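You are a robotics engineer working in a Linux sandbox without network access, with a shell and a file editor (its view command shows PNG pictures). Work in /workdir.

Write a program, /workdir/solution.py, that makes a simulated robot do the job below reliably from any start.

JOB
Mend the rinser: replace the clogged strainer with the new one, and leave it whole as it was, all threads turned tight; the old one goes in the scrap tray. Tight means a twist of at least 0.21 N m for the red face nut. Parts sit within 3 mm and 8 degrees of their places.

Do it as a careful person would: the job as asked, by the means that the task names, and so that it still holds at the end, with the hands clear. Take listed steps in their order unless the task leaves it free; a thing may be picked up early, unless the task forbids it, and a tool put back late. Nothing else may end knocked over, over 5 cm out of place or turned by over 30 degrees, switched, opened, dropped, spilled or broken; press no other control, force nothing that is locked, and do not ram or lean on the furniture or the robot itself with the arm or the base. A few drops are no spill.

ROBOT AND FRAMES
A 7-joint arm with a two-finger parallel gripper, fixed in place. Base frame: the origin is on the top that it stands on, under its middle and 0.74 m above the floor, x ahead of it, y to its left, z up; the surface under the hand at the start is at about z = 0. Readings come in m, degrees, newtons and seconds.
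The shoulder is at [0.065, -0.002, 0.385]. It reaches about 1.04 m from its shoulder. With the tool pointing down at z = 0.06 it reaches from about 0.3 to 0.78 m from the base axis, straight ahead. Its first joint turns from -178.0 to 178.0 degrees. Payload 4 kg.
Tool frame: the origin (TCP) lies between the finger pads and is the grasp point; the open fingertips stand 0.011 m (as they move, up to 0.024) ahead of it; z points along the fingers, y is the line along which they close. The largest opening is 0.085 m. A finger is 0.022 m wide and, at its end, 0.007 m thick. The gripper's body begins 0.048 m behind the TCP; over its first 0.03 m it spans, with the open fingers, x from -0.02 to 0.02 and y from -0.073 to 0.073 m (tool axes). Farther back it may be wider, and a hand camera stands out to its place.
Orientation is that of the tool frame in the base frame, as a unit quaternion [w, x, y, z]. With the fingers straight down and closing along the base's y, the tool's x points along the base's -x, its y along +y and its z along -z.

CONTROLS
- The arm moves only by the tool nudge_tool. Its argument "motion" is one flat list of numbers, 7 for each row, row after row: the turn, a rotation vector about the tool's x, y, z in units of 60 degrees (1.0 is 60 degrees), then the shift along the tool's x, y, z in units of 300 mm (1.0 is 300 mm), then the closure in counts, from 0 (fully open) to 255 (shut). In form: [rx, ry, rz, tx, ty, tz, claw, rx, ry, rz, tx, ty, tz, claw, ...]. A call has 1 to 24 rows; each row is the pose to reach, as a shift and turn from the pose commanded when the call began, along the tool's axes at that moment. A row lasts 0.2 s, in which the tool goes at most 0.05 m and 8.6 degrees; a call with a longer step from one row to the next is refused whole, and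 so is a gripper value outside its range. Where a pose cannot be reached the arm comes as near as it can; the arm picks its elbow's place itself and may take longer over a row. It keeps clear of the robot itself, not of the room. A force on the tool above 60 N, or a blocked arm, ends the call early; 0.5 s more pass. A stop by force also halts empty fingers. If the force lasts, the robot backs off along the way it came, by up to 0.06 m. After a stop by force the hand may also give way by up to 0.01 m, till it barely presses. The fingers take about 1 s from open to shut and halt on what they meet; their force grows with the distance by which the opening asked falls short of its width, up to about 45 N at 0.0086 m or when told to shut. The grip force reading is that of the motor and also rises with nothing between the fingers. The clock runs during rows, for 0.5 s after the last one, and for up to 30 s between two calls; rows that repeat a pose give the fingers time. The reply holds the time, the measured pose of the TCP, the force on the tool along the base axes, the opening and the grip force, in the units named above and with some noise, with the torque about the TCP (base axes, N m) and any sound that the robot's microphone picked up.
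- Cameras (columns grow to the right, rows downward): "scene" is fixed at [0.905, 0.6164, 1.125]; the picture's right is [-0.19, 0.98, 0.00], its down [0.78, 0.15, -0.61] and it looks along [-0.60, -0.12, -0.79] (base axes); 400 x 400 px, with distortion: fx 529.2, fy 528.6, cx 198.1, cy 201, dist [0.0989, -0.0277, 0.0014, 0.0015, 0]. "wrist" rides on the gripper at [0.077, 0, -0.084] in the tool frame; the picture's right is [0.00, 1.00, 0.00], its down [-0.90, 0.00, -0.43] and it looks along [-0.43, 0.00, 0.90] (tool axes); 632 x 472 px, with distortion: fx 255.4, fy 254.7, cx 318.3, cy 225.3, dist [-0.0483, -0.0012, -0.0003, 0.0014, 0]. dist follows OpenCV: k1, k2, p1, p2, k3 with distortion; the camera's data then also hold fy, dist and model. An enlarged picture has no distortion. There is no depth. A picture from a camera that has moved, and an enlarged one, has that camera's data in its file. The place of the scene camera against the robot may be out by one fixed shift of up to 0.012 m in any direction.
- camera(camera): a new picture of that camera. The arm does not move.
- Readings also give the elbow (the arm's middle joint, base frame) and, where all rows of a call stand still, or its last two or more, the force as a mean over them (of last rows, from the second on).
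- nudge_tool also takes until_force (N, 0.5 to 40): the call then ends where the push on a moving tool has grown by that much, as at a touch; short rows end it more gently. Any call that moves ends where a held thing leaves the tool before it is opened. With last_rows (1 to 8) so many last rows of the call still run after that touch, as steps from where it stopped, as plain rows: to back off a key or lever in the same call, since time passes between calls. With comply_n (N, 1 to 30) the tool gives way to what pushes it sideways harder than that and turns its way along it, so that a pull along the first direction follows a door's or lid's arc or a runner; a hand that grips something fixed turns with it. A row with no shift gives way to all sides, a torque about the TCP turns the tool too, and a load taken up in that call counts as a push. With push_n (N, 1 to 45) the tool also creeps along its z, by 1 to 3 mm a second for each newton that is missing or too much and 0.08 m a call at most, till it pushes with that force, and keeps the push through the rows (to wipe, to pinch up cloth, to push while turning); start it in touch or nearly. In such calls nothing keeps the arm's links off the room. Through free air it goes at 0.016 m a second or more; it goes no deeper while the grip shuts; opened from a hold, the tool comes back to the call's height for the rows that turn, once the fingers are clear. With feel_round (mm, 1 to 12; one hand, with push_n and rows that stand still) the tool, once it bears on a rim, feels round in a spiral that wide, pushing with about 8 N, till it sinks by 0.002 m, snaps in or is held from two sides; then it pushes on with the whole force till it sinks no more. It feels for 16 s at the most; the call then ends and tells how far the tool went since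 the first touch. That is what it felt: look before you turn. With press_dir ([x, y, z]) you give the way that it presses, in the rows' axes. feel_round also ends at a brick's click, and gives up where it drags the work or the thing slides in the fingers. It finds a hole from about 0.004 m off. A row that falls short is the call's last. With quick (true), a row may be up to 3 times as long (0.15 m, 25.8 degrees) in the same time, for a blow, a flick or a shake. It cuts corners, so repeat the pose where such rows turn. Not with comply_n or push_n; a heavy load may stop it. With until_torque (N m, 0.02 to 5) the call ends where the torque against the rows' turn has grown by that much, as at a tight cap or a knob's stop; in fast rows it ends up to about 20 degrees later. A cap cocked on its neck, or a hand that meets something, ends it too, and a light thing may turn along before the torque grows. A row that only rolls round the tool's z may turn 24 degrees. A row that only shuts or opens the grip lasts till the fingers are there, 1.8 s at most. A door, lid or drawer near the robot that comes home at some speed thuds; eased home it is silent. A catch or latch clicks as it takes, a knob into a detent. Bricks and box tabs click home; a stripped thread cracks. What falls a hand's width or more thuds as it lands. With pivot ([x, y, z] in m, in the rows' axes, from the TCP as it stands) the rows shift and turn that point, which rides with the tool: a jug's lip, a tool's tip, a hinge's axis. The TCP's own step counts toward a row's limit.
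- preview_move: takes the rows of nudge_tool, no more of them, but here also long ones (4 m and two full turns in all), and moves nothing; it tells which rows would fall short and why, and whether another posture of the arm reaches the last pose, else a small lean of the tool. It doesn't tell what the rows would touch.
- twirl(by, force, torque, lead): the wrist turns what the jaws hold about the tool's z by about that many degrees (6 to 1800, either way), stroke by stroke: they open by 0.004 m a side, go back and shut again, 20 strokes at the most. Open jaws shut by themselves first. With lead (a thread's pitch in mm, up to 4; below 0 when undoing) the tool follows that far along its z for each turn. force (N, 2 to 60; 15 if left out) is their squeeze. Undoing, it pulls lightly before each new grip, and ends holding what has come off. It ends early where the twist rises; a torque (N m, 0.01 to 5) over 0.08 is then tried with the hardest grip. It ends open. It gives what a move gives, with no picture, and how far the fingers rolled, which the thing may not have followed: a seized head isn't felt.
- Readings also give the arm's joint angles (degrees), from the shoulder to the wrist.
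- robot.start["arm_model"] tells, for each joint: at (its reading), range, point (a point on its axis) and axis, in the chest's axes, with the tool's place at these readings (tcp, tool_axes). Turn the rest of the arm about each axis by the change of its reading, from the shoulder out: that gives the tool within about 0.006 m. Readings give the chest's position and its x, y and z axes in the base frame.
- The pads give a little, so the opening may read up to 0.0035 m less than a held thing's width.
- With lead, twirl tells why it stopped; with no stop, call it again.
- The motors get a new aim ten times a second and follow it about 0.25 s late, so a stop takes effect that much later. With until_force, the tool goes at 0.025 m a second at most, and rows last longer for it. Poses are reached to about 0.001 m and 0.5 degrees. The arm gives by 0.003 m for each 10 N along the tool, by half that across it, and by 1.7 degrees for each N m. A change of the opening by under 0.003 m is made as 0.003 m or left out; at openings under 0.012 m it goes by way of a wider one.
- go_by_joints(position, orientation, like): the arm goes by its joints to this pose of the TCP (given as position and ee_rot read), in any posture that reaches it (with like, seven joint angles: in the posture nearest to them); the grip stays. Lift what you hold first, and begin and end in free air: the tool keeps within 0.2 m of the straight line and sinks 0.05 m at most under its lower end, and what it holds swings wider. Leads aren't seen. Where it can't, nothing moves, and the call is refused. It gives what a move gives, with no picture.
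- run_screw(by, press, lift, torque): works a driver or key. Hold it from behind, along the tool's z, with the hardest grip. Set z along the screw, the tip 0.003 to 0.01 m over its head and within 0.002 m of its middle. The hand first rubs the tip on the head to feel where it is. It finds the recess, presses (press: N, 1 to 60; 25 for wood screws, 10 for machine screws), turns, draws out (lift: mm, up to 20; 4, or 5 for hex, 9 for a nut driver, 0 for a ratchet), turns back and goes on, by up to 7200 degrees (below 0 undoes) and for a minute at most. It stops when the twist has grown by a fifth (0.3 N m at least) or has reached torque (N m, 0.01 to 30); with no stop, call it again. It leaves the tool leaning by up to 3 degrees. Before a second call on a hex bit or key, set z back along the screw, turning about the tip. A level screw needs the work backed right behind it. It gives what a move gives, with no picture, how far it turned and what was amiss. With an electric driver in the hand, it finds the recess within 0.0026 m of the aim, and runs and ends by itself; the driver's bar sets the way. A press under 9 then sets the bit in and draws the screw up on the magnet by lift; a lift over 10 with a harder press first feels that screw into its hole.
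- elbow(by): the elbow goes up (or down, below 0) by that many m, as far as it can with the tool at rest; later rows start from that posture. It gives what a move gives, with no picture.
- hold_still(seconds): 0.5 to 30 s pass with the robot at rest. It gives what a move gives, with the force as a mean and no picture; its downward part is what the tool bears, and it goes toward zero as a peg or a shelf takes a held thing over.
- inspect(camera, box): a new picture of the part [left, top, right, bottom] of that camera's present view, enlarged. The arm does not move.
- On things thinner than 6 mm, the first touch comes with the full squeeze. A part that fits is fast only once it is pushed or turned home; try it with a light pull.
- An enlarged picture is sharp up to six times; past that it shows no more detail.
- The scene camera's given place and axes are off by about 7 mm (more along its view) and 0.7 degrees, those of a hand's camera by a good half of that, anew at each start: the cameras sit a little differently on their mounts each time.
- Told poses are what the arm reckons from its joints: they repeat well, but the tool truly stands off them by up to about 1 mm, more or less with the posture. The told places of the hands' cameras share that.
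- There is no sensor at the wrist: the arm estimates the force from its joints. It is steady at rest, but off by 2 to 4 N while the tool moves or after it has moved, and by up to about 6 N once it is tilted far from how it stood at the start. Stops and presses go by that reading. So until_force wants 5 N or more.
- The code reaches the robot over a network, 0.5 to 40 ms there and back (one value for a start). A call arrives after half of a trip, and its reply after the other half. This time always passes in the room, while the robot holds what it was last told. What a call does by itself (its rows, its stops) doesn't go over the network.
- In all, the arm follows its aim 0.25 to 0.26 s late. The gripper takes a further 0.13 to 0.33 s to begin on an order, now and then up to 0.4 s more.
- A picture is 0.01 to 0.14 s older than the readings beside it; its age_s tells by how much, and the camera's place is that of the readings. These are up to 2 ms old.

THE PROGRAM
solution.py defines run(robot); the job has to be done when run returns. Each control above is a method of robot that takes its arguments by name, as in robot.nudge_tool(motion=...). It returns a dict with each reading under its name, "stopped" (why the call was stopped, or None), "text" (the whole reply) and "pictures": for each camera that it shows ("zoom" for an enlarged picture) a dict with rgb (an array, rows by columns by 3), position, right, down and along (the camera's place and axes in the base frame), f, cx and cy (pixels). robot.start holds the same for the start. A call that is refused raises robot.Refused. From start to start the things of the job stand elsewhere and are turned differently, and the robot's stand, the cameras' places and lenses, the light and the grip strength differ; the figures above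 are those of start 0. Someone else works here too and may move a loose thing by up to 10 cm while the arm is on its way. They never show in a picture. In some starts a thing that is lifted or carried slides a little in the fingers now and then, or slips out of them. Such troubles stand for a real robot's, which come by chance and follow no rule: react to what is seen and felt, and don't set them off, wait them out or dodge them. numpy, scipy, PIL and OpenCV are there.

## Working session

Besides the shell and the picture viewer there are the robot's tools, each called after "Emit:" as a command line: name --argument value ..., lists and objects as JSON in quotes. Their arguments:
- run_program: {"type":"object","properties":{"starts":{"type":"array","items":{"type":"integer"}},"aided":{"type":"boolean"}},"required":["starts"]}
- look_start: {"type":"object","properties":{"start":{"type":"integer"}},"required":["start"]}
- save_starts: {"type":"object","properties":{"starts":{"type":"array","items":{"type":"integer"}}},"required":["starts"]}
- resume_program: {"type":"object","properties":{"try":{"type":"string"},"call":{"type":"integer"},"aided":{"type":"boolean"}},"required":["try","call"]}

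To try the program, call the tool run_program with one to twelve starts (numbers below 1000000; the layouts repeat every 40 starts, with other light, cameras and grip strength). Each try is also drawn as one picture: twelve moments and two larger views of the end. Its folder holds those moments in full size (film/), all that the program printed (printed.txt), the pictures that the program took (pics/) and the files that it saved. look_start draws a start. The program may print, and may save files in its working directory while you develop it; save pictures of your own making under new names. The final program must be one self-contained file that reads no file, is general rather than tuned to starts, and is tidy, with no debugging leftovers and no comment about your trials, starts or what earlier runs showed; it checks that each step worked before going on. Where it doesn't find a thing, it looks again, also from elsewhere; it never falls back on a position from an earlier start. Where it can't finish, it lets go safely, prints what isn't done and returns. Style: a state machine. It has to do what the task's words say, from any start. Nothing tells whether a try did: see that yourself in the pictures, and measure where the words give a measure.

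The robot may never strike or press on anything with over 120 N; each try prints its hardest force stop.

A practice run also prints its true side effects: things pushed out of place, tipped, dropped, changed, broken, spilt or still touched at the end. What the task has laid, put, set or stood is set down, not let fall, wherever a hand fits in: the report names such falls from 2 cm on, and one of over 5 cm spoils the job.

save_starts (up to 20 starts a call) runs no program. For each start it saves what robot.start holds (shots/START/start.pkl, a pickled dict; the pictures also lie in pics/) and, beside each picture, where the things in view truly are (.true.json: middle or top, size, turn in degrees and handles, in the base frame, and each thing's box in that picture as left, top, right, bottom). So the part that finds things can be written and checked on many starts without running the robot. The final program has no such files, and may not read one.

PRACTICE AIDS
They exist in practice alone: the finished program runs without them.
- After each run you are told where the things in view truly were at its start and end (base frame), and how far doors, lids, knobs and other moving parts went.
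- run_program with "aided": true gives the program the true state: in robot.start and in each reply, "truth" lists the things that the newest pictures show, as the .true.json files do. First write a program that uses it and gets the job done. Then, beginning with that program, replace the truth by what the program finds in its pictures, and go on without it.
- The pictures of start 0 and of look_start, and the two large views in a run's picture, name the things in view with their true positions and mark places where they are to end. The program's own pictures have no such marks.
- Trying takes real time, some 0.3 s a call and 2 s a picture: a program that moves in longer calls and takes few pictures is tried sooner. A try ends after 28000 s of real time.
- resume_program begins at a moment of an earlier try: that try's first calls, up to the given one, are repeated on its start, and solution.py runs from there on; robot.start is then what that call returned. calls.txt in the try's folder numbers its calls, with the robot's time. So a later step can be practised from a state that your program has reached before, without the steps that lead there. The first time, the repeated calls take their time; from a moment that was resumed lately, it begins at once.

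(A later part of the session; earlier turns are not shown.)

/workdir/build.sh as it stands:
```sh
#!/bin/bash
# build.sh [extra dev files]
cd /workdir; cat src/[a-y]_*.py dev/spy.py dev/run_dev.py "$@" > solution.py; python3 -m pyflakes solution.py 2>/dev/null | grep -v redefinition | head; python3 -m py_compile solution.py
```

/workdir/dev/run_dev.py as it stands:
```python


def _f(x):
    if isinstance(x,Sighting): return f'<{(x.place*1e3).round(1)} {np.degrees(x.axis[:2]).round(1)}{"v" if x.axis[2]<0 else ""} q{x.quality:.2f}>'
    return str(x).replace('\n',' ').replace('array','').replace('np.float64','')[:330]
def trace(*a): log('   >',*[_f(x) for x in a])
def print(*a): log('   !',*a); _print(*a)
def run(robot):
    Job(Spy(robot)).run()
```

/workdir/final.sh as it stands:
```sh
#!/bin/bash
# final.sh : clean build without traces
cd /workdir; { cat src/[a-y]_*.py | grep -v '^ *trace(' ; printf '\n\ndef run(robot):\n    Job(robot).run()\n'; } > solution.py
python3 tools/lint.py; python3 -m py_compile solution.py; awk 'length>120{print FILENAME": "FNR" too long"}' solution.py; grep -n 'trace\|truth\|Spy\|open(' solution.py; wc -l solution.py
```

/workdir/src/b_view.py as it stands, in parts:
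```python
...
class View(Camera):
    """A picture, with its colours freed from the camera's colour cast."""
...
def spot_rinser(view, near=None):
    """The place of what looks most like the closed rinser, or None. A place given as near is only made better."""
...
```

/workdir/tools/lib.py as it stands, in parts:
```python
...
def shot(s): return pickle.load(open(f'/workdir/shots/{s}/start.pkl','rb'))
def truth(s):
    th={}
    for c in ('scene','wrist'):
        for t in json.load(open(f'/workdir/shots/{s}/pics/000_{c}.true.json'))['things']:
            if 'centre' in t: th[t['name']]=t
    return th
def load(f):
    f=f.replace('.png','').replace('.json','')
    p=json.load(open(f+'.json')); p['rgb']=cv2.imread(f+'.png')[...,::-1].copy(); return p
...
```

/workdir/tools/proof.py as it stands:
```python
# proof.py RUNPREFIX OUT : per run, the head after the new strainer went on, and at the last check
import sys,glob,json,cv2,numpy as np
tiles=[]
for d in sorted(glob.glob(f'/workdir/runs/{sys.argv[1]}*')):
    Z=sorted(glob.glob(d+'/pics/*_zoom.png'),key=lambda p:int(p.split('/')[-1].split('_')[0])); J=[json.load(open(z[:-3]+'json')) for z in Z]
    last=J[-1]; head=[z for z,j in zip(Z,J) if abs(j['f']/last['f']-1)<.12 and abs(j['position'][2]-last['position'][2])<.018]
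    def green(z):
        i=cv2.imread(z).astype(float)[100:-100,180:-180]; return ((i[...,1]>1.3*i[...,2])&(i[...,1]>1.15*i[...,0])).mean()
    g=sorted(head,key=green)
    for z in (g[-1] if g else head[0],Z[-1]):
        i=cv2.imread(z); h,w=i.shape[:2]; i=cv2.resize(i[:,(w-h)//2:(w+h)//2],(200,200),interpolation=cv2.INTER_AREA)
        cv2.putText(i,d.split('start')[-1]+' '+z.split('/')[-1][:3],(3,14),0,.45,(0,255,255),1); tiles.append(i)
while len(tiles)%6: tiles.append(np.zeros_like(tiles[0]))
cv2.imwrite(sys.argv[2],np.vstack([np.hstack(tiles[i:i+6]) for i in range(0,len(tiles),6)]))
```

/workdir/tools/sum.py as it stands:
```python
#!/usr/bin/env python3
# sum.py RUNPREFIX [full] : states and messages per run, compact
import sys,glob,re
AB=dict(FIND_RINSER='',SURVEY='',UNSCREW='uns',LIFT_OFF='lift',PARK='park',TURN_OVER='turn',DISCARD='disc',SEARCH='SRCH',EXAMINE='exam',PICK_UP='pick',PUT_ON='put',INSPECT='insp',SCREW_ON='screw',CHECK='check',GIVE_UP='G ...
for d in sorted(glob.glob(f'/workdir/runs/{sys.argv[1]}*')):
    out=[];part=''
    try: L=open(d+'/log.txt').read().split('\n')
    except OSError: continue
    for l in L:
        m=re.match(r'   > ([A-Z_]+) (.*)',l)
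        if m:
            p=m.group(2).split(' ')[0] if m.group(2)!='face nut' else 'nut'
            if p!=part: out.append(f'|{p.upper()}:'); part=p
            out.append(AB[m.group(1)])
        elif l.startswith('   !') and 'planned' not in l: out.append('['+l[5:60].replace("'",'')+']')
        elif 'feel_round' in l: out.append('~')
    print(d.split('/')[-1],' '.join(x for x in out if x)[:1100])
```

Emit:
save_starts --starts '[5060,5061,5062,5063,5064,5065,5066,5067,5068,5069,5070,5071,5072,5073,5074,5075,5076,5077,5078,5079]'

```text
shots/5060: start.pkl, pics/000_scene.true.json, pics/000_wrist.true.json
shots/5061: start.pkl, pics/000_scene.true.json, pics/000_wrist.true.json
shots/5062: start.pkl, pics/000_scene.true.json, pics/000_wrist.true.json
shots/5063: start.pkl, pics/000_scene.true.json, pics/000_wrist.true.json
shots/5064: start.pkl, pics/000_scene.true.json, pics/000_wrist.true.json
shots/5065: start.pkl, pics/000_scene.true.json, pics/000_wrist.true.json
shots/5066: start.pkl, pics/000_scene.true.json, pics/000_wrist.true.json
shots/5067: start.pkl, pics/000_scene.true.json, pics/000_wrist.true.json
shots/5068: start.pkl, pics/000_scene.true.json, pics/000_wrist.true.json
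shots/5069: start.pkl, pics/000_scene.true.json, pics/000_wrist.true.json
shots/5070: start.pkl, pics/000_scene.true.json, pics/000_wrist.true.json
shots/5071: start.pkl, pics/000_scene.true.json, pics/000_wrist.true.json
shots/5072: start.pkl, pics/000_scene.true.json, pics/000_wrist.true.json
shots/5073: start.pkl, pics/000_scene.true.json, pics/000_wrist.true.json
shots/5074: start.pkl, pics/000_scene.true.json, pics/000_wrist.true.json
shots/5075: start.pkl, pics/000_scene.true.json, pics/000_wrist.true.json
shots/5076: start.pkl, pics/000_scene.true.json, pics/000_wrist.true.json
shots/5077: start.pkl, pics/000_scene.true.json, pics/000_wrist.true.json
shots/5078: start.pkl, pics/000_scene.true.json, pics/000_wrist.true.json
shots/5079: start.pkl, pics/000_scene.true.json, pics/000_wrist.true.json
```

Emit:
save_starts --starts '[5080,5081,5082,5083,5084,5085,5086,5087,5088,5089,5090,5091,5092,5093,5094,5095,5096,5097,5098,5099]'

```text
shots/5080: start.pkl, pics/000_scene.true.json, pics/000_wrist.true.json
shots/5081: start.pkl, pics/000_scene.true.json, pics/000_wrist.true.json
shots/5082: start.pkl, pics/000_scene.true.json, pics/000_wrist.true.json
shots/5083: start.pkl, pics/000_scene.true.json, pics/000_wrist.true.json
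shots/5084: start.pkl, pics/000_scene.true.json, pics/000_wrist.true.json
shots/5085: start.pkl, pics/000_scene.true.json, pics/000_wrist.true.json
shots/5086: start.pkl, pics/000_scene.true.json, pics/000_wrist.true.json
shots/5087: start.pkl, pics/000_scene.true.json, pics/000_wrist.true.json
shots/5088: start.pkl, pics/000_scene.true.json, pics/000_wrist.true.json
shots/5089: start.pkl, pics/000_scene.true.json, pics/000_wrist.true.json
shots/5090: start.pkl, pics/000_scene.true.json, pics/000_wrist.true.json
shots/5091: start.pkl, pics/000_scene.true.json, pics/000_wrist.true.json
shots/5092: start.pkl, pics/000_scene.true.json, pics/000_wrist.true.json
shots/5093: start.pkl, pics/000_scene.true.json, pics/000_wrist.true.json
shots/5094: start.pkl, pics/000_scene.true.json, pics/000_wrist.true.json
shots/5095: start.pkl, pics/000_scene.true.json, pics/000_wrist.true.json
shots/5096: start.pkl, pics/000_scene.true.json, pics/000_wrist.true.json
shots/5097: start.pkl, pics/000_scene.true.json, pics/000_wrist.true.json
shots/5098: start.pkl, pics/000_scene.true.json, pics/000_wrist.true.json
shots/5099: start.pkl, pics/000_scene.true.json, pics/000_wrist.true.json
```

Emit:
save_starts --starts '[5100,5101,5102,5103,5104,5105,5106,5107,5108,5109,5110,5111,5112,5113,5114,5115,5116,5117,5118,5119]'

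```text
shots/5100: start.pkl, pics/000_scene.true.json, pics/000_wrist.true.json
shots/5101: start.pkl, pics/000_scene.true.json, pics/000_wrist.true.json
shots/5102: start.pkl, pics/000_scene.true.json, pics/000_wrist.true.json
shots/5103: start.pkl, pics/000_scene.true.json, pics/000_wrist.true.json
shots/5104: start.pkl, pics/000_scene.true.json, pics/000_wrist.true.json
shots/5105: start.pkl, pics/000_scene.true.json, pics/000_wrist.true.json
shots/5106: start.pkl, pics/000_scene.true.json, pics/000_wrist.true.json
shots/5107: start.pkl, pics/000_scene.true.json, pics/000_wrist.true.json
shots/5108: start.pkl, pics/000_scene.true.json, pics/000_wrist.true.json
shots/5109: start.pkl, pics/000_scene.true.json, pics/000_wrist.true.json
shots/5110: start.pkl, pics/000_scene.true.json, pics/000_wrist.true.json
shots/5111: start.pkl, pics/000_scene.true.json, pics/000_wrist.true.json
shots/5112: start.pkl, pics/000_scene.true.json, pics/000_wrist.true.json
shots/5113: start.pkl, pics/000_scene.true.json, pics/000_wrist.true.json
shots/5114: start.pkl, pics/000_scene.true.json, pics/000_wrist.true.json
shots/5115: start.pkl, pics/000_scene.true.json, pics/000_wrist.true.json
shots/5116: start.pkl, pics/000_scene.true.json, pics/000_wrist.true.json
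shots/5117: start.pkl, pics/000_scene.true.json, pics/000_wrist.true.json
shots/5118: start.pkl, pics/000_scene.true.json, pics/000_wrist.true.json
shots/5119: start.pkl, pics/000_scene.true.json, pics/000_wrist.true.json
```

```bash
cd /workdir; cd tools && cat > extremes.py <<'EOF'
from lib import *
R={}
def stats(pics):
    w=View(pics['wrist']); g=w.grey
    noise=np.median(abs(g-cv2.medianBlur(g,3))[g>60]+0)+np.mean(abs(g-cv2.GaussianBlur(g,(0,0),1)).clip(0,4))
    gx=np.hypot(*np.gradient(g)); gb=np.hypot(*np.gradient(cv2.GaussianBlur(g,(0,0),1.5))); top=gb>np.percentile(gb,98)
    return dict(bright=np.median(g),white=(g>245).mean(),red=w.cast[0],blue=w.cast[1],noise=noise,sharp=(gx[top].mean()/gb[top].mean()))
for s in range(5000,5120):
    st=shot(s); R[s]=stats(st['pictures']); T=truth(s)
    t=np.array((T.get('red face nut') or T.get('blue bumper ring'))['centre'])
    e={}
    for n,p in st['pictures'].items():
        q=spot_rinser(View(p)); e[n]=None if q is None else np.linalg.norm(q[:2]-t[:2])
    first=next((v for v in e.values() if v is not None),None)
    R[s]['first']=-1 if first is None else first
old={r.split('start')[-1]:stats({'wrist':load(r+'/pics/000_wrist')}) for r in glob.glob('/workdir/runs/03[5-8]_*')}
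for k in R[5000]:
    o=sorted(R,key=lambda s:R[s][k]); f=lambda L:' '.join(f'{s}:{R[s][k]:.3g}' for s in L)
    print(k,'low',f(o[:3]),'high',f(o[-3:]),'| tried',*(['%.3g'%m(v[k] for v in old.values()) for m in(min,max)] if k!='first' else []))
EOF
python3 extremes.py
```

```text
bright low 5117:81.3 5004:83.3 5012:84 high 5030:139 5007:158 5043:168 | tried 87 139
white low 5006:0 5010:0 5011:0 high 5043:0.0678 5070:0.0809 5007:0.0836 | tried 0 0.0667
red low 5110:-0.0359 5091:-0.0303 5056:-0.0294 high 5009:0.131 5025:0.139 5119:0.156 | tried -0.0458 0.154
blue low 5011:-0.179 5119:-0.172 5025:-0.15 high 5022:-0.0306 5032:-0.0301 5079:-0.0269 | tried -0.208 0.0132
noise low 5042:1.13 5004:1.14 5037:1.16 high 5072:2.91 5023:3.2 5066:3.37 | tried 1.09 3.31
sharp low 5094:1.34 5080:1.35 5105:1.37 high 5053:1.91 5046:1.94 5073:1.97 | tried 1.34 1.87
first low 5097:0.000463 5089:0.000723 5043:0.00251 high 5051:0.0422 5023:0.0438 5077:0.0495 | tried
```

```bash
cd /workdir && ./build.sh && grep -c trace solution.py
```

```text
12
```

Emit:
run_program --starts '[3036,5117,5004,5007,5043,5070,5119,5066,5094,5073,5077,5023]' --aided true

```text
start 3036: the program ran to its end; ended at 502 s after 315 calls; force stops 0; side effects: none; picture: runs/045_start3036/film.png
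truly, at the start (base frame, m): new strainer middle [0.54, 0.159, 0.007], turned -39.0 degrees; blue bumper ring middle [0.6, 0.24, 0.116], turned 0.0 degrees; white spray face middle [0.6, 0.24, 0.129], turned 0.0 degrees; red face nut middle [0.6, 0.24, 0.144], turned 0.0 degrees; scrap tray top [0.32, 0.23, 0.004], turned 0.0 degrees; scrap tray middle [0.32, 0.23, 0.013], turned 0.0 degrees
truly, at the end (base frame, m): blue bumper ring middle [0.6, 0.24, 0.115], turned 0.0 degrees; white spray face middle [0.6, 0.24, 0.129], turned 0.0 degrees; red face nut middle [0.6, 0.24, 0.144], turned -140.0 degrees; clogged strainer middle [0.321, 0.23, 0.011], turned 118.0 degrees; scrap tray top [0.32, 0.23, 0.004], turned 0.0 degrees; scrap tray middle [0.32, 0.23, 0.013], turned 0.0 degrees; leaflet middle [0.681, 0.415, 0.133], turned -2.0 degrees; brass thumb nut middle [-0.019, 0.255, 0.009], turned 0.0 degrees
the rinser is mended

start 5117: the program ran to its end; ended at 470 s after 300 calls; force stops 0; side effects: none; picture: runs/045_start5117/film.png
truly, at the start (base frame, m): new strainer middle [0.248, 0.571, 0.007], turned -135.0 degrees; blue bumper ring middle [0.29, 0.45, 0.116], turned -90.0 degrees; white spray face middle [0.29, 0.45, 0.129], turned -90.0 degrees; red face nut middle [0.29, 0.45, 0.144], turned -90.0 degrees; scrap tray top [0.28, 0.73, 0.004], turned -90.0 degrees; leaflet middle [0.48, 0.519, 0.133], turned -93.0 degrees
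truly, at the end (base frame, m): blue bumper ring middle [0.289, 0.45, 0.115], turned -86.0 degrees; white spray face middle [0.29, 0.45, 0.129], turned -84.0 degrees; red face nut middle [0.29, 0.45, 0.144], turned -85.0 degrees; clogged strainer middle [0.279, 0.727, 0.011], turned -65.0 degrees; scrap tray top [0.28, 0.731, 0.004], turned -90.0 degrees; scrap tray middle [0.28, 0.731, 0.013], turned -90.0 degrees; leaflet middle [0.48, 0.519, 0.133], turned -93.0 degrees
the rinser is mended

start 5004: the program ran to its end; ended at 431 s after 277 calls; force stops 0; side effects: none; picture: runs/045_start5004/film.png
truly, at the start (base frame, m): new strainer middle [0.267, 0.555, 0.007], turned 61.0 degrees; blue bumper ring middle [0.34, 0.4, 0.116], turned -90.0 degrees; white spray face middle [0.34, 0.4, 0.129], turned -90.0 degrees; red face nut middle [0.34, 0.4, 0.144], turned -90.0 degrees; scrap tray top [0.33, 0.68, 0.004], turned -90.0 degrees; leaflet middle [0.502, 0.471, 0.133], turned -90.0 degrees
truly, at the end (base frame, m): blue bumper ring middle [0.34, 0.4, 0.115], turned -91.0 degrees; white spray face middle [0.34, 0.4, 0.129], turned -91.0 degrees; red face nut middle [0.34, 0.4, 0.144], turned 120.0 degrees; clogged strainer middle [0.33, 0.68, 0.011], turned -121.0 degrees; scrap tray top [0.33, 0.681, 0.004], turned -90.0 degrees; scrap tray middle [0.33, 0.681, 0.013], turned -90.0 degrees; leaflet middle [0.502, 0.471, 0.133], turned -90.0 degrees
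the rinser is mended

start 5007: the program ran to its end; ended at 443 s after 278 calls; force stops 0; side effects: none; picture: runs/045_start5007/film.png
truly, at the start (base frame, m): new strainer middle [0.386, 0.709, 0.007], turned 89.0 degrees; blue bumper ring middle [0.254, 0.594, 0.116], turned 45.0 degrees; white spray face middle [0.254, 0.594, 0.129], turned 45.0 degrees; red face nut middle [0.254, 0.594, 0.144], turned 45.0 degrees; scrap tray top [0.064, 0.389, 0.004], turned 45.0 degrees
truly, at the end (base frame, m): blue bumper ring middle [0.255, 0.594, 0.115], turned 44.0 degrees; white spray face middle [0.255, 0.594, 0.129], turned 43.0 degrees; red face nut middle [0.254, 0.594, 0.144], turned -7.0 degrees; clogged strainer middle [0.062, 0.388, 0.011], turned 78.0 degrees; scrap tray top [0.064, 0.389, 0.004], turned 45.0 degrees; scrap tray middle [0.064, 0.389, 0.013], turned 45.0 degrees; brass thumb nut middle [-0.194, 0.167, 0.009], turned 45.0 degrees; brass thumb nut middle [-0.244, 0.209, 0.009], turned 45.0 degrees
the rinser is mended

start 5043: the program ran to its end; ended at 440 s after 271 calls; force stops 0; side effects: none; picture: runs/045_start5043/film.png
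truly, at the start (base frame, m): new strainer middle [0.184, 0.506, 0.007], turned 52.0 degrees; blue bumper ring middle [0.254, 0.665, 0.116], turned 45.0 degrees; white spray face middle [0.254, 0.665, 0.129], turned 45.0 degrees; red face nut middle [0.254, 0.665, 0.144], turned 45.0 degrees; scrap tray top [0.064, 0.46, 0.004], turned 45.0 degrees; scrap tray middle [0.064, 0.46, 0.013], turned 45.0 degrees
truly, at the end (base frame, m): blue bumper ring middle [0.255, 0.665, 0.115], turned 41.0 degrees; white spray face middle [0.255, 0.665, 0.129], turned 43.0 degrees; red face nut middle [0.254, 0.665, 0.144], turned -32.0 degrees; clogged strainer middle [0.062, 0.46, 0.011], turned 85.0 degrees; scrap tray top [0.064, 0.46, 0.004], turned 45.0 degrees; scrap tray middle [0.064, 0.46, 0.013], turned 45.0 degrees; brass thumb nut middle [-0.144, 0.196, 0.009], turned 45.0 degrees; brass thumb nut middle [-0.194, 0.238, 0.009], turned 45.0 degrees; brass thumb nut middle [-0.244, 0.279, 0.009], turned 45.0 degrees
the rinser is mended

start 5070: the program ran to its end; ended at 430 s after 272 calls; force stops 0; side effects: none; picture: runs/045_start5070/film.png
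truly, at the start (base frame, m): new strainer middle [0.517, -0.16, 0.007], turned 44.0 degrees; blue bumper ring middle [0.523, 0.042, 0.116], turned -135.0 degrees; white spray face middle [0.523, 0.042, 0.129], turned -135.0 degrees; red face nut middle [0.523, 0.042, 0.144], turned -135.0 degrees; scrap tray top [0.714, 0.247, 0.004], turned -135.0 degrees; leaflet middle [0.757, -0.017, 0.133], turned -137.0 degrees; scrap tray middle [0.714, 0.247, 0.013], turned -135.0 degrees
truly, at the end (base frame, m): blue bumper ring middle [0.523, 0.042, 0.115], turned -140.0 degrees; white spray face middle [0.523, 0.042, 0.129], turned -143.0 degrees; red face nut middle [0.523, 0.042, 0.144], turned 96.0 degrees; clogged strainer middle [0.714, 0.248, 0.011], turned -149.0 degrees; scrap tray top [0.714, 0.247, 0.004], turned -135.0 degrees; scrap tray middle [0.714, 0.247, 0.013], turned -135.0 degrees; leaflet middle [0.757, -0.017, 0.133], turned -137.0 degrees
the rinser is mended

start 5119: the program ran to its end; ended at 424 s after 268 calls; force stops 0; side effects: none; picture: runs/045_start5119/film.png
truly, at the start (base frame, m): new strainer middle [0.453, 0.452, 0.007], turned -34.0 degrees; blue bumper ring middle [0.184, 0.523, 0.116], turned 45.0 degrees; white spray face middle [0.184, 0.523, 0.129], turned 45.0 degrees; red face nut middle [0.184, 0.523, 0.144], turned 45.0 degrees; scrap tray top [0.29, 0.464, 0.004], turned 44.0 degrees
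truly, at the end (base frame, m): blue bumper ring middle [0.184, 0.523, 0.115], turned 44.0 degrees; white spray face middle [0.184, 0.523, 0.129], turned 44.0 degrees; red face nut middle [0.184, 0.523, 0.144], turned 72.0 degrees; clogged strainer middle [0.29, 0.465, 0.011], turned -58.0 degrees; scrap tray top [0.29, 0.464, 0.004], turned 44.0 degrees; scrap tray middle [0.29, 0.464, 0.013], turned 44.0 degrees; leaflet middle [-0.045, 0.592, 0.133], turned 40.0 degrees
the rinser is mended

start 5066: the program ran to its end; ended at 459 s after 276 calls; force stops 0; side effects: none; picture: runs/045_start5066/film.png
truly, at the start (base frame, m): new strainer middle [0.382, 0.635, 0.007], turned 113.0 degrees; blue bumper ring middle [0.254, 0.665, 0.116], turned 45.0 degrees; white spray face middle [0.254, 0.665, 0.129], turned 45.0 degrees; red face nut middle [0.254, 0.665, 0.144], turned 45.0 degrees; scrap tray top [0.064, 0.46, 0.004], turned 45.0 degrees
truly, at the end (base frame, m): blue bumper ring middle [0.255, 0.665, 0.115], turned 45.0 degrees; white spray face middle [0.254, 0.665, 0.129], turned 45.0 degrees; red face nut middle [0.254, 0.665, 0.144], turned 44.0 degrees; clogged strainer middle [0.063, 0.458, 0.011], turned 76.0 degrees; scrap tray top [0.064, 0.46, 0.004], turned 45.0 degrees; scrap tray middle [0.064, 0.46, 0.013], turned 45.0 degrees; brass thumb nut middle [-0.144, 0.196, 0.009], turned 45.0 degrees; brass thumb nut middle [-0.194, 0.238, 0.009], turned 45.0 degrees; brass thumb nut middle [-0.244, 0.279, 0.009], turned 45.0 degrees
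the rinser is mended

start 5094: the program ran to its end; ended at 433 s after 267 calls; force stops 0; side effects: none; picture: runs/045_start5094/film.png
truly, at the start (base frame, m): new strainer middle [0.114, 0.547, 0.007], turned 151.0 degrees; blue bumper ring middle [0.219, 0.629, 0.116], turned 45.0 degrees; white spray face middle [0.219, 0.629, 0.129], turned 45.0 degrees; red face nut middle [0.219, 0.629, 0.144], turned 45.0 degrees; scrap tray top [0.028, 0.424, 0.004], turned 45.0 degrees
truly, at the end (base frame, m): blue bumper ring middle [0.219, 0.63, 0.115], turned 45.0 degrees; white spray face middle [0.219, 0.63, 0.129], turned 45.0 degrees; red face nut middle [0.219, 0.629, 0.144], turned -107.0 degrees; clogged strainer middle [0.027, 0.424, 0.011], turned 78.0 degrees; scrap tray top [0.028, 0.424, 0.004], turned 45.0 degrees; scrap tray middle [0.028, 0.424, 0.013], turned 45.0 degrees; leaflet middle [-0.021, 0.703, 0.133], turned 50.0 degrees; brass thumb nut middle [-0.179, 0.16, 0.009], turned 45.0 degrees; brass thumb nut middle [-0.229, 0.202, 0.009], turned 45.0 degrees; brass thumb nut middle [-0.279, 0.244, 0.009], turned 45.0 degrees
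the rinser is mended

start 5073: the program ran to its end; ended at 480 s after 313 calls; force stops 0; side effects: none; picture: runs/045_start5073/film.png
truly, at the start (base frame, m): new strainer middle [0.424, 0.662, 0.007], turned -63.0 degrees; blue bumper ring middle [0.219, 0.629, 0.116], turned 45.0 degrees; white spray face middle [0.219, 0.629, 0.129], turned 45.0 degrees; red face nut middle [0.219, 0.629, 0.144], turned 45.0 degrees; scrap tray top [0.028, 0.424, 0.004], turned 45.0 degrees; scrap tray middle [0.028, 0.424, 0.013], turned 45.0 degrees; leaflet middle [0.062, 0.704, 0.133], turned 47.0 degrees
truly, at the end (base frame, m): blue bumper ring middle [0.219, 0.63, 0.115], turned 44.0 degrees; white spray face middle [0.219, 0.63, 0.129], turned 44.0 degrees; red face nut middle [0.219, 0.629, 0.144], turned -35.0 degrees; clogged strainer middle [0.029, 0.426, 0.011], turned -1.0 degrees; scrap tray top [0.028, 0.424, 0.004], turned 45.0 degrees; scrap tray middle [0.028, 0.424, 0.013], turned 45.0 degrees; leaflet middle [0.062, 0.704, 0.133], turned 47.0 degrees; brass thumb nut middle [-0.179, 0.16, 0.009], turned 45.0 degrees; brass thumb nut middle [-0.229, 0.202, 0.009], turned 45.0 degrees; brass thumb nut middle [-0.279, 0.244, 0.009], turned 45.0 degrees
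the clogged strainer slipped out; looking for it
the rinser is mended

start 5077: the program ran to its end; ended at 516 s after 336 calls; force stops 0; side effects: none; picture: runs/045_start5077/film.png
truly, at the start (base frame, m): new strainer middle [0.248, 0.571, 0.007], turned -135.0 degrees; blue bumper ring middle [0.29, 0.45, 0.116], turned -90.0 degrees; white spray face middle [0.29, 0.45, 0.129], turned -90.0 degrees; red face nut middle [0.29, 0.45, 0.144], turned -90.0 degrees; scrap tray top [0.28, 0.73, 0.004], turned -90.0 degrees; leaflet middle [0.48, 0.519, 0.133], turned -93.0 degrees
truly, at the end (base frame, m): blue bumper ring middle [0.29, 0.45, 0.115], turned -90.0 degrees; white spray face middle [0.29, 0.451, 0.129], turned -90.0 degrees; red face nut middle [0.29, 0.45, 0.144], turned 49.0 degrees; clogged strainer middle [0.279, 0.729, 0.011], turned -76.0 degrees; scrap tray top [0.28, 0.731, 0.004], turned -90.0 degrees; scrap tray middle [0.28, 0.731, 0.013], turned -90.0 degrees; leaflet middle [0.48, 0.519, 0.133], turned -93.0 degrees
the new strainer slipped out; looking for it
the face nut slipped out; looking for it
the rinser is mended

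start 5023: the program ran to its end; ended at 437 s after 277 calls; force stops 0; side effects: none; picture: runs/045_start5023/film.png
truly, at the start (base frame, m): new strainer middle [0.365, -0.142, 0.007], turned 12.0 degrees; blue bumper ring middle [0.523, 0.042, 0.116], turned -135.0 degrees; white spray face middle [0.523, 0.042, 0.129], turned -135.0 degrees; red face nut middle [0.523, 0.042, 0.144], turned -135.0 degrees; scrap tray top [0.714, 0.247, 0.004], turned -135.0 degrees; scrap tray middle [0.714, 0.247, 0.013], turned -135.0 degrees
truly, at the end (base frame, m): blue bumper ring middle [0.524, 0.043, 0.115], turned -135.0 degrees; white spray face middle [0.523, 0.043, 0.129], turned -135.0 degrees; red face nut middle [0.523, 0.042, 0.144], turned 90.0 degrees; clogged strainer middle [0.712, 0.248, 0.011], turned -149.0 degrees; scrap tray top [0.714, 0.247, 0.004], turned -135.0 degrees; scrap tray middle [0.714, 0.247, 0.013], turned -135.0 degrees
the rinser is mended
```

```bash
cd /workdir; python3 tools/sum.py 045 | sed 's/|NUT: uns park turn |BUMPER: lift park turn //; s/ |: check \[the rinser is mended\]//' | cut -c1-330; python3 - <<'EOF'
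import glob,re,collections,numpy as np
Q=collections.defaultdict(list); D=collections.defaultdict(list)
for d in sorted(glob.glob('/workdir/runs/045*')):
    part=''
    for l in open(d+'/log.txt'):
        m=re.match(r'   > ([A-Z_]+) (.*)',l)
        if m: part=m.group(2); continue
        m=re.match(r'   > (seat [a-z ]+?|seen|hold|tip) <\[(.*?)\].* q([\d.]+)>',l)
        if m:
            k=m.group(1) if m.group(1).startswith('seat') else m.group(1)+' '+part
            Q[k].append(float(m.group(3)))
            if k.startswith('seat') and float(m.group(3))>.45: D[k].append(np.linalg.norm([float(x) for x in m.group(2).split()]))
        if '> twist' in l: print(d[-5:],l.strip()[8:120])
for k in sorted(Q): print(k,len(Q[k]),np.sort(Q[k])[:5], ('max off %.1f'%max(D[k])) if k in D else '')
EOF
```

```text
045_start3036 |CLOGGED: lift disc |NEW: pick put insp |BUMPER: pick put insp |SPRAY: insp |NUT: pick put screw
045_start5004 |CLOGGED: lift disc |NEW: pick put insp |BUMPER: pick put insp |SPRAY: insp |NUT: pick put screw
045_start5007 |CLOGGED: lift disc |NEW: pick put insp |BUMPER: pick put insp |SPRAY: insp |NUT: pick put screw
045_start5023 |CLOGGED: lift disc |NEW: pick put insp |BUMPER: pick put insp |SPRAY: insp |NUT: pick put screw
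045_start5043 |CLOGGED: lift disc |NEW: pick put insp |BUMPER: pick put insp |SPRAY: insp |NUT: pick put screw
045_start5066 |CLOGGED: lift disc |NEW: pick put insp |BUMPER: pick put insp |SPRAY: insp |NUT: pick put screw
045_start5070 |CLOGGED: lift disc |NEW: pick put insp |BUMPER: pick put insp |SPRAY: insp |NUT: pick put screw
045_start5073 |CLOGGED: lift disc [the clogged strainer slipped out; looking for it] insp pick insp SRCH exam pick disc |NEW: pick put insp |BUMPER: pick put insp |SPRAY: insp |NUT: pick put screw
045_start5077 |CLOGGED: lift disc |NEW: pick [the new strainer slipped out; looking for it] insp SRCH exam pick put insp |BUMPER: pick put insp |SPRAY: insp |NUT: pick put [the face nut slipped out; looking for it] insp SRCH exam pick put screw
045_start5094 |CLOGGED: lift disc |NEW: pick put insp |BUMPER: pick put insp |SPRAY: insp |NUT: pick put screw
045_start5117 |CLOGGED: lift disc |NEW: pick SRCH exam pick put insp |BUMPER: pick put insp |SPRAY: insp |NUT: pick put screw
045_start5119 |CLOGGED: lift disc |NEW: pick put insp |BUMPER: pick put insp |SPRAY: insp |NUT: pick put screw
t3036 [ 0.05  0.14  0.12  0.09  0.08 -0.01  0.01  0.04  0.03  0.07 -0.02  0.07  0.24  0.02] 0.1377
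t3036 [0.43 0.43] 0.136
t5004 [0.53 0.43 0.61 0.48 0.38 0.46 0.27 0.45 0.57 0.75 0.46 0.38 0.26 0.32] 0.1358
t5007 [0.59 0.75 0.53 0.51 0.32 0.18 0.36 0.53 0.26 0.42 0.26 0.04 0.38 0.66] 0.1358
t5023 [0.25 0.4  0.33 0.3  0.44 0.29 0.45 0.27 0.17 0.3  0.4  0.32 0.16 0.36] 0.1359
t5043 [0.58 0.5  0.38 0.43 0.3  0.54 0.72 0.68] 0.1358
t5066 [0.21 0.39 0.36 0.46 0.29 0.2  0.21 0.42 0.42 0.64 0.51 0.53 0.39 0.23] 0.1358
t5070 [0.08 0.13 0.3  0.49 0.4  0.14 0.18 0.06 0.37 0.46] 0.1358
t5073 [0.43 0.57 0.33 0.33 0.18 0.14 0.29 0.53 0.52 0.42 0.32 0.17 0.32 0.41] 0.1358
t5077 [0.68 0.56 0.41 0.25 0.32 0.44 0.59 0.44 0.41 0.22 0.1  0.31 0.48 0.47] 0.1358
t5094 [0.35 0.2  0.26 0.55 0.57] 0.1357
t5117 [0.18 0.32] 0.1358
t5117 [0.13 0.12 0.43 0.46] 0.1357
t5119 [0.23 0.31 0.23 0.28 0.53 0.45] 0.1358
hold bumper ring 36 [0.78 0.89 0.89 1.   1.  ] 
hold clogged strainer 12 [0.68 0.72 0.74 0.75 0.75] 
hold face nut 36 [0.65 0.69 0.69 0.69 0.69] 
hold new strainer 24 [0.71 0.72 0.74 0.75 0.75] 
seat bumper ring 12 [0.85 0.85 0.87 0.87 0.88] max off 1.4
seat clogged strainer 2 [0.01 0.01] 
seat face nut 13 [0.07 0.88 0.89 0.9  0.93] max off 1.0
seat new strainer 13 [0.   0.71 0.75 0.78 0.81] max off 1.2
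seat spray face 24 [0.67 0.67 0.67 0.67 0.67] max off 1.0
seen bumper ring 24 [0.98 1.   1.   1.   1.  ] 
seen clogged strainer 3 [0.25 0.97 1.  ] 
seen face nut 26 [0.74 0.79 0.81 0.81 0.83] 
seen new strainer 28 [0.   0.97 1.   1.   1.  ] 
tip bumper ring 12 [1. 1. 1. 1. 1.] 
tip face nut 12 [1. 1. 1. 1. 1.] 
tip new strainer 12 [1. 1. 1. 1. 1.] 
```

```bash
cd /workdir && ./final.sh && cp solution.py /tmp/final_v2.py && diff /tmp/final_v1.py solution.py; grep -n '#' solution.py | grep -v -- '-----' | sed 's/.*#/#/' | tr '\n' ' '; tail -22 solution.py
```

```text
unused local __init__ part
1525 solution.py
218,220c218,220
< def spot_rinser(view):
<     """The place of what looks most like the closed rinser, or None."""
<     found = [(0.1, None)]
---
> def spot_rinser(view, near=None):
>     """The place of what looks most like the closed rinser, or None. A place given as near is only made better."""
>     found = [(0.1, near)]
223a224,225
>         if near is not None and np.linalg.norm(place - near) > 0.06:
>             continue
413c415
<             nut = measure([camera], NUT, Sighting(at_height(stem[:2] + change[6:], NUT.seat), UP), slack)
---
>             nut = measure([camera], NUT, Sighting(at_height(spot_rinser(camera, stem), NUT.seat), UP), slack)
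1171c1173
<             zooms.append(arm.zoom(self.on_stem(FACE.seat + 0.01), 0.036))
---
>             zooms.append(arm.zoom(at_height(spot_rinser(room.views[-1], room.rinser), FACE.seat + 0.01), 0.036))
# height of its foot on the closed rinser # height to which the fingertips come down its side # (radius, height) circles that span its silhouette # radius of an edge that only its foot has; 0 if it is the same either way up # the face's foot over the ring's, when it lies on the ring # the face's spray holes # colour: its hue, how far that may be off, and the least and greatest depth of its tint # on the axis of the first joint # from the TCP to the wrist's middle # usable distances from the shoulder to the wrist # part: its last sighting # height of the TCP at which a held part passes over the rinser # width of a finger # by how much the fingers open to let a part go # leans; the camera leaves no room for more than 35 on its side # what it holds # and how, as a sighting in the tool frame # how the tool stood when it last took or left a part # how often it has run into something # of the wrist, between two grips on the nut # how far the nut travels on the stem # N m; the least twist that counts, with a margin for the reading # things farther than this from the rinser belong to other work # a part that lies higher than this is on the rinser's head # to one state within one step # the last two come from useless pictures # places that were of no use in this step         if not self.steps:
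            print("the rinser is mended")
            return State.DONE
        if self.redone:
            return State.GIVE_UP
        self.redone = True
        return self.steps[0].take

    def give_up(self):
        """Put down what is held, draw the hand clear and tell what is left to do."""
        print("not done: " + ("; ".join(step.words for step in self.steps) or "the last check"))
        for action in (self.lift, self.park, self.hand.leave_here):
            if self.hand.part:
                with suppress(*self.troubles):
                    action()
        with suppress(*self.troubles):
            self.hand.rise()
        return State.DONE


def run(robot):
    Job(robot).run()
```

Emit:
run_program --starts '[8036,8001,8004,8009,8013,8018,8022,8026,8029,8032,8035,8039]'

```text
start 8036: the program ran to its end; ended at 436 s after 268 calls; force stops 0; side effects: none; picture: runs/046_start8036/film.png
truly, at the start (base frame, m): new strainer middle [0.54, 0.158, 0.007], turned -39.0 degrees; blue bumper ring middle [0.6, 0.24, 0.116], turned 0.0 degrees; white spray face middle [0.6, 0.24, 0.129], turned 0.0 degrees; red face nut middle [0.6, 0.24, 0.144], turned 0.0 degrees; scrap tray top [0.32, 0.23, 0.004], turned 0.0 degrees
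truly, at the end (base frame, m): blue bumper ring middle [0.601, 0.239, 0.115], turned 15.0 degrees; white spray face middle [0.6, 0.239, 0.129], turned 14.0 degrees; red face nut middle [0.6, 0.24, 0.144], turned -144.0 degrees; clogged strainer middle [0.319, 0.229, 0.011], turned 33.0 degrees; scrap tray top [0.32, 0.23, 0.004], turned 0.0 degrees; scrap tray middle [0.32, 0.23, 0.013], turned 0.0 degrees; leaflet middle [0.681, 0.414, 0.133], turned -2.0 degrees; brass thumb nut middle [-0.019, 0.255, 0.009], turned 0.0 degrees
the rinser is mended

start 8001: the program ran to its end; ended at 457 s after 269 calls; force stops 0; side effects: none; picture: runs/046_start8001/film.png
truly, at the start (base frame, m): new strainer middle [0.3, 0.753, 0.007], turned -69.0 degrees; blue bumper ring middle [0.184, 0.665, 0.116], turned 45.0 degrees; white spray face middle [0.184, 0.665, 0.129], turned 45.0 degrees; red face nut middle [0.184, 0.665, 0.144], turned 45.0 degrees; scrap tray top [-0.007, 0.46, 0.004], turned 45.0 degrees
truly, at the end (base frame, m): blue bumper ring middle [0.184, 0.665, 0.115], turned 45.0 degrees; white spray face middle [0.184, 0.665, 0.129], turned 45.0 degrees; red face nut middle [0.184, 0.665, 0.144], turned 77.0 degrees; clogged strainer middle [-0.006, 0.458, 0.011], turned 64.0 degrees; scrap tray top [-0.007, 0.46, 0.004], turned 45.0 degrees; scrap tray middle [-0.007, 0.46, 0.013], turned 45.0 degrees; brass thumb nut middle [-0.214, 0.196, 0.009], turned 45.0 degrees; brass thumb nut middle [-0.264, 0.238, 0.009], turned 45.0 degrees; brass thumb nut middle [-0.315, 0.279, 0.009], turned 45.0 degrees
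the rinser is mended

start 8004: the program ran to its end; ended at 422 s after 266 calls; force stops 0; side effects: none; picture: runs/046_start8004/film.png
truly, at the start (base frame, m): new strainer middle [0.267, 0.555, 0.007], turned 61.0 degrees; blue bumper ring middle [0.34, 0.4, 0.116], turned -90.0 degrees; white spray face middle [0.34, 0.4, 0.129], turned -90.0 degrees; red face nut middle [0.34, 0.4, 0.144], turned -90.0 degrees; scrap tray top [0.33, 0.68, 0.004], turned -90.0 degrees
truly, at the end (base frame, m): blue bumper ring middle [0.34, 0.4, 0.115], turned -90.0 degrees; white spray face middle [0.34, 0.4, 0.129], turned -90.0 degrees; red face nut middle [0.34, 0.4, 0.144], turned 124.0 degrees; clogged strainer middle [0.327, 0.68, 0.011], turned -121.0 degrees; scrap tray top [0.33, 0.68, 0.004], turned -90.0 degrees; scrap tray middle [0.33, 0.68, 0.013], turned -90.0 degrees; leaflet middle [0.502, 0.471, 0.133], turned -90.0 degrees
the rinser is mended

start 8009: the program ran to its end; ended at 432 s after 277 calls; force stops 0; side effects: none; picture: runs/046_start8009/film.png
truly, at the start (base frame, m): new strainer middle [0.55, 0.159, 0.007], turned 59.0 degrees; blue bumper ring middle [0.523, 0.042, 0.116], turned -135.0 degrees; white spray face middle [0.523, 0.042, 0.129], turned -135.0 degrees; red face nut middle [0.523, 0.042, 0.144], turned -135.0 degrees; scrap tray top [0.714, 0.247, 0.004], turned -135.0 degrees
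truly, at the end (base frame, m): blue bumper ring middle [0.524, 0.043, 0.115], turned -142.0 degrees; white spray face middle [0.523, 0.043, 0.129], turned -151.0 degrees; red face nut middle [0.523, 0.042, 0.144], turned 91.0 degrees; clogged strainer middle [0.712, 0.249, 0.011], turned -140.0 degrees; scrap tray top [0.714, 0.247, 0.004], turned -135.0 degrees; scrap tray middle [0.714, 0.247, 0.013], turned -135.0 degrees; leaflet middle [0.605, -0.144, 0.133], turned -146.0 degrees
the rinser is mended

start 8013: the program ran to its end; ended at 433 s after 271 calls; force stops 0; side effects: none; picture: runs/046_start8013/film.png
truly, at the start (base frame, m): new strainer middle [0.785, 0.317, 0.007], turned 72.0 degrees; blue bumper ring middle [0.55, 0.29, 0.116], turned 0.0 degrees; white spray face middle [0.55, 0.29, 0.129], turned 0.0 degrees; red face nut middle [0.55, 0.29, 0.144], turned 0.0 degrees; scrap tray top [0.27, 0.28, 0.004], turned 0.0 degrees; brass thumb nut middle [-0.075, 0.37, 0.009], turned 0.0 degrees; scrap tray middle [0.27, 0.28, 0.013], turned 0.0 degrees
truly, at the end (base frame, m): blue bumper ring middle [0.551, 0.29, 0.115], turned -2.0 degrees; white spray face middle [0.55, 0.29, 0.129], turned -3.0 degrees; red face nut middle [0.55, 0.29, 0.144], turned 25.0 degrees; clogged strainer middle [0.268, 0.277, 0.011], turned 23.0 degrees; scrap tray top [0.27, 0.28, 0.004], turned 0.0 degrees; scrap tray middle [0.27, 0.28, 0.013], turned 0.0 degrees; leaflet middle [0.542, 0.478, 0.133], turned -2.0 degrees; brass thumb nut middle [-0.069, 0.305, 0.009], turned 0.0 degrees; brass thumb nut middle [-0.075, 0.37, 0.009], turned 0.0 degrees
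the rinser is mended

start 8018: the program ran to its end; ended at 432 s after 267 calls; force stops 0; side effects: none; picture: runs/046_start8018/film.png
truly, at the start (base frame, m): new strainer middle [0.844, 0.284, 0.007], turned 73.0 degrees; blue bumper ring middle [0.65, 0.29, 0.116], turned 0.0 degrees; white spray face middle [0.65, 0.29, 0.129], turned 0.0 degrees; red face nut middle [0.65, 0.29, 0.144], turned 0.0 degrees; scrap tray top [0.37, 0.28, 0.004], turned 0.0 degrees; scrap tray middle [0.37, 0.28, 0.013], turned 0.0 degrees; brass thumb nut middle [0.025, 0.37, 0.009], turned 0.0 degrees; brass thumb nut middle [0.031, 0.305, 0.009], turned 0.0 degrees; brass thumb nut middle [0.037, 0.24, 0.009], turned 0.0 degrees
truly, at the end (base frame, m): blue bumper ring middle [0.65, 0.29, 0.115], turned 0.0 degrees; white spray face middle [0.65, 0.29, 0.129], turned -1.0 degrees; red face nut middle [0.65, 0.29, 0.144], turned -54.0 degrees; clogged strainer middle [0.369, 0.28, 0.011], turned 31.0 degrees; scrap tray top [0.37, 0.28, 0.004], turned 0.0 degrees; scrap tray middle [0.37, 0.28, 0.013], turned 0.0 degrees; brass thumb nut middle [0.031, 0.305, 0.009], turned 0.0 degrees; leaflet middle [0.667, 0.478, 0.133], turned -10.0 degrees; brass thumb nut middle [0.025, 0.37, 0.009], turned 0.0 degrees
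the rinser is mended

start 8022: the program ran to its end; ended at 468 s after 287 calls; force stops 0; side effects: none; picture: runs/046_start8022/film.png
truly, at the start (base frame, m): new strainer middle [0.413, 0.274, 0.007], turned 121.0 degrees; blue bumper ring middle [0.45, 0.11, 0.116], turned -180.0 degrees; white spray face middle [0.45, 0.11, 0.129], turned -180.0 degrees; red face nut middle [0.45, 0.11, 0.144], turned -180.0 degrees; scrap tray top [0.73, 0.12, 0.004], turned 180.0 degrees; leaflet middle [0.389, -0.053, 0.133], turned 175.0 degrees
truly, at the end (base frame, m): blue bumper ring middle [0.45, 0.11, 0.115], turned -180.0 degrees; white spray face middle [0.45, 0.11, 0.129], turned -179.0 degrees; red face nut middle [0.45, 0.11, 0.144], turned 45.0 degrees; clogged strainer middle [0.729, 0.119, 0.011], turned -140.0 degrees; scrap tray top [0.73, 0.12, 0.004], turned -180.0 degrees; scrap tray middle [0.73, 0.12, 0.013], turned -180.0 degrees; leaflet middle [0.389, -0.053, 0.133], turned 175.0 degrees
the rinser is mended

start 8026: the program ran to its end; ended at 440 s after 265 calls; force stops 0; side effects: none; picture: runs/046_start8026/film.png
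truly, at the start (base frame, m): new strainer middle [0.382, 0.635, 0.007], turned 113.0 degrees; blue bumper ring middle [0.254, 0.665, 0.116], turned 45.0 degrees; white spray face middle [0.254, 0.665, 0.129], turned 45.0 degrees; red face nut middle [0.254, 0.665, 0.144], turned 45.0 degrees; scrap tray top [0.064, 0.46, 0.004], turned 45.0 degrees; scrap tray middle [0.064, 0.46, 0.013], turned 45.0 degrees; brass thumb nut middle [-0.244, 0.279, 0.009], turned 45.0 degrees; brass thumb nut middle [-0.194, 0.238, 0.009], turned 45.0 degrees
truly, at the end (base frame, m): blue bumper ring middle [0.255, 0.665, 0.115], turned 44.0 degrees; white spray face middle [0.255, 0.665, 0.129], turned 44.0 degrees; red face nut middle [0.254, 0.665, 0.144], turned 49.0 degrees; clogged strainer middle [0.065, 0.458, 0.011], turned 76.0 degrees; scrap tray top [0.064, 0.46, 0.004], turned 45.0 degrees; scrap tray middle [0.064, 0.46, 0.013], turned 45.0 degrees; brass thumb nut middle [-0.144, 0.196, 0.009], turned 45.0 degrees; brass thumb nut middle [-0.194, 0.238, 0.009], turned 45.0 degrees; brass thumb nut middle [-0.244, 0.279, 0.009], turned 45.0 degrees
the rinser is mended

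start 8029: the program ran to its end; ended at 438 s after 276 calls; force stops 0; side effects: none; picture: runs/046_start8029/film.png
truly, at the start (base frame, m): new strainer middle [0.319, 0.522, 0.007], turned 163.0 degrees; blue bumper ring middle [0.255, 0.594, 0.116], turned 45.0 degrees; white spray face middle [0.255, 0.594, 0.129], turned 45.0 degrees; red face nut middle [0.255, 0.594, 0.144], turned 45.0 degrees; scrap tray top [0.064, 0.389, 0.004], turned 45.0 degrees
truly, at the end (base frame, m): blue bumper ring middle [0.255, 0.594, 0.115], turned 44.0 degrees; white spray face middle [0.255, 0.594, 0.129], turned 44.0 degrees; red face nut middle [0.255, 0.594, 0.144], turned 75.0 degrees; clogged strainer middle [0.064, 0.387, 0.011], turned 78.0 degrees; scrap tray top [0.064, 0.389, 0.004], turned 45.0 degrees; scrap tray middle [0.064, 0.389, 0.013], turned 45.0 degrees; brass thumb nut middle [-0.194, 0.167, 0.009], turned 45.0 degrees; brass thumb nut middle [-0.244, 0.209, 0.009], turned 45.0 degrees
the rinser is mended

start 8032: the program ran to its end; ended at 469 s after 291 calls; force stops 0; side effects: none; picture: runs/046_start8032/film.png
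truly, at the start (base frame, m): new strainer middle [0.617, 0.205, 0.007], turned -176.0 degrees; blue bumper ring middle [0.55, 0.34, 0.116], turned 0.0 degrees; white spray face middle [0.55, 0.34, 0.129], turned 0.0 degrees; red face nut middle [0.55, 0.34, 0.144], turned 0.0 degrees; scrap tray top [0.27, 0.33, 0.004], turned 0.0 degrees; scrap tray middle [0.27, 0.33, 0.013], turned 0.0 degrees
truly, at the end (base frame, m): blue bumper ring middle [0.55, 0.34, 0.115], turned 1.0 degrees; white spray face middle [0.55, 0.34, 0.129], turned 1.0 degrees; red face nut middle [0.55, 0.34, 0.144], turned -68.0 degrees; clogged strainer middle [0.271, 0.33, 0.011], turned 23.0 degrees; scrap tray top [0.27, 0.33, 0.004], turned 0.0 degrees; scrap tray middle [0.27, 0.33, 0.013], turned 0.0 degrees; brass thumb nut middle [-0.063, 0.29, 0.009], turned 0.0 degrees; brass thumb nut middle [-0.069, 0.355, 0.009], turned 0.0 degrees; brass thumb nut middle [-0.075, 0.42, 0.009], turned 0.0 degrees
the rinser is mended

start 8035: the program ran to its end; ended at 472 s after 313 calls; force stops 0; side effects: none; picture: runs/046_start8035/film.png
truly, at the start (base frame, m): new strainer middle [0.129, 0.501, 0.007], turned 154.0 degrees; blue bumper ring middle [0.219, 0.629, 0.116], turned 45.0 degrees; white spray face middle [0.219, 0.629, 0.129], turned 45.0 degrees; red face nut middle [0.219, 0.629, 0.144], turned 45.0 degrees; scrap tray top [0.028, 0.424, 0.004], turned 45.0 degrees; scrap tray middle [0.028, 0.424, 0.013], turned 45.0 degrees
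truly, at the end (base frame, m): blue bumper ring middle [0.219, 0.63, 0.115], turned 44.0 degrees; white spray face middle [0.219, 0.63, 0.129], turned 44.0 degrees; red face nut middle [0.219, 0.629, 0.144], turned -5.0 degrees; clogged strainer middle [0.03, 0.423, 0.011], turned 78.0 degrees; scrap tray top [0.028, 0.424, 0.004], turned 45.0 degrees; scrap tray middle [0.028, 0.424, 0.013], turned 45.0 degrees; brass thumb nut middle [-0.179, 0.16, 0.009], turned 45.0 degrees; brass thumb nut middle [-0.229, 0.202, 0.009], turned 45.0 degrees; brass thumb nut middle [-0.279, 0.244, 0.009], turned 45.0 degrees
the rinser is mended

start 8039: the program ran to its end; ended at 439 s after 276 calls; force stops 0; side effects: none; picture: runs/046_start8039/film.png
truly, at the start (base frame, m): new strainer middle [0.453, 0.452, 0.007], turned -34.0 degrees; blue bumper ring middle [0.184, 0.523, 0.116], turned 45.0 degrees; white spray face middle [0.184, 0.523, 0.129], turned 45.0 degrees; red face nut middle [0.184, 0.523, 0.144], turned 45.0 degrees; scrap tray top [0.29, 0.464, 0.004], turned 44.0 degrees; leaflet middle [-0.045, 0.592, 0.133], turned 40.0 degrees
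truly, at the end (base frame, m): blue bumper ring middle [0.184, 0.524, 0.115], turned 44.0 degrees; white spray face middle [0.184, 0.524, 0.129], turned 44.0 degrees; red face nut middle [0.184, 0.523, 0.144], turned 69.0 degrees; clogged strainer middle [0.291, 0.466, 0.011], turned -58.0 degrees; scrap tray top [0.29, 0.464, 0.004], turned 44.0 degrees; scrap tray middle [0.29, 0.464, 0.013], turned 44.0 degrees; leaflet middle [-0.045, 0.592, 0.133], turned 40.0 degrees
the rinser is mended
```

```bash
cd /workdir && cmp solution.py /tmp/final_v2.py && echo same && wc -l solution.py && python3 tools/proof.py 046 /tmp/proof.png; ls -la /tmp/proof.png; ls; ls tries 2>/dev/null | tail -15
```

```text
same
1525 solution.py
-rw-r--r-- 1 agent agent 1287249 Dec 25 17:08 /tmp/proof.png
__pycache__
build.sh
dev
final.sh
pics
runs
shots
solution.py
src
start0
tools
view
```

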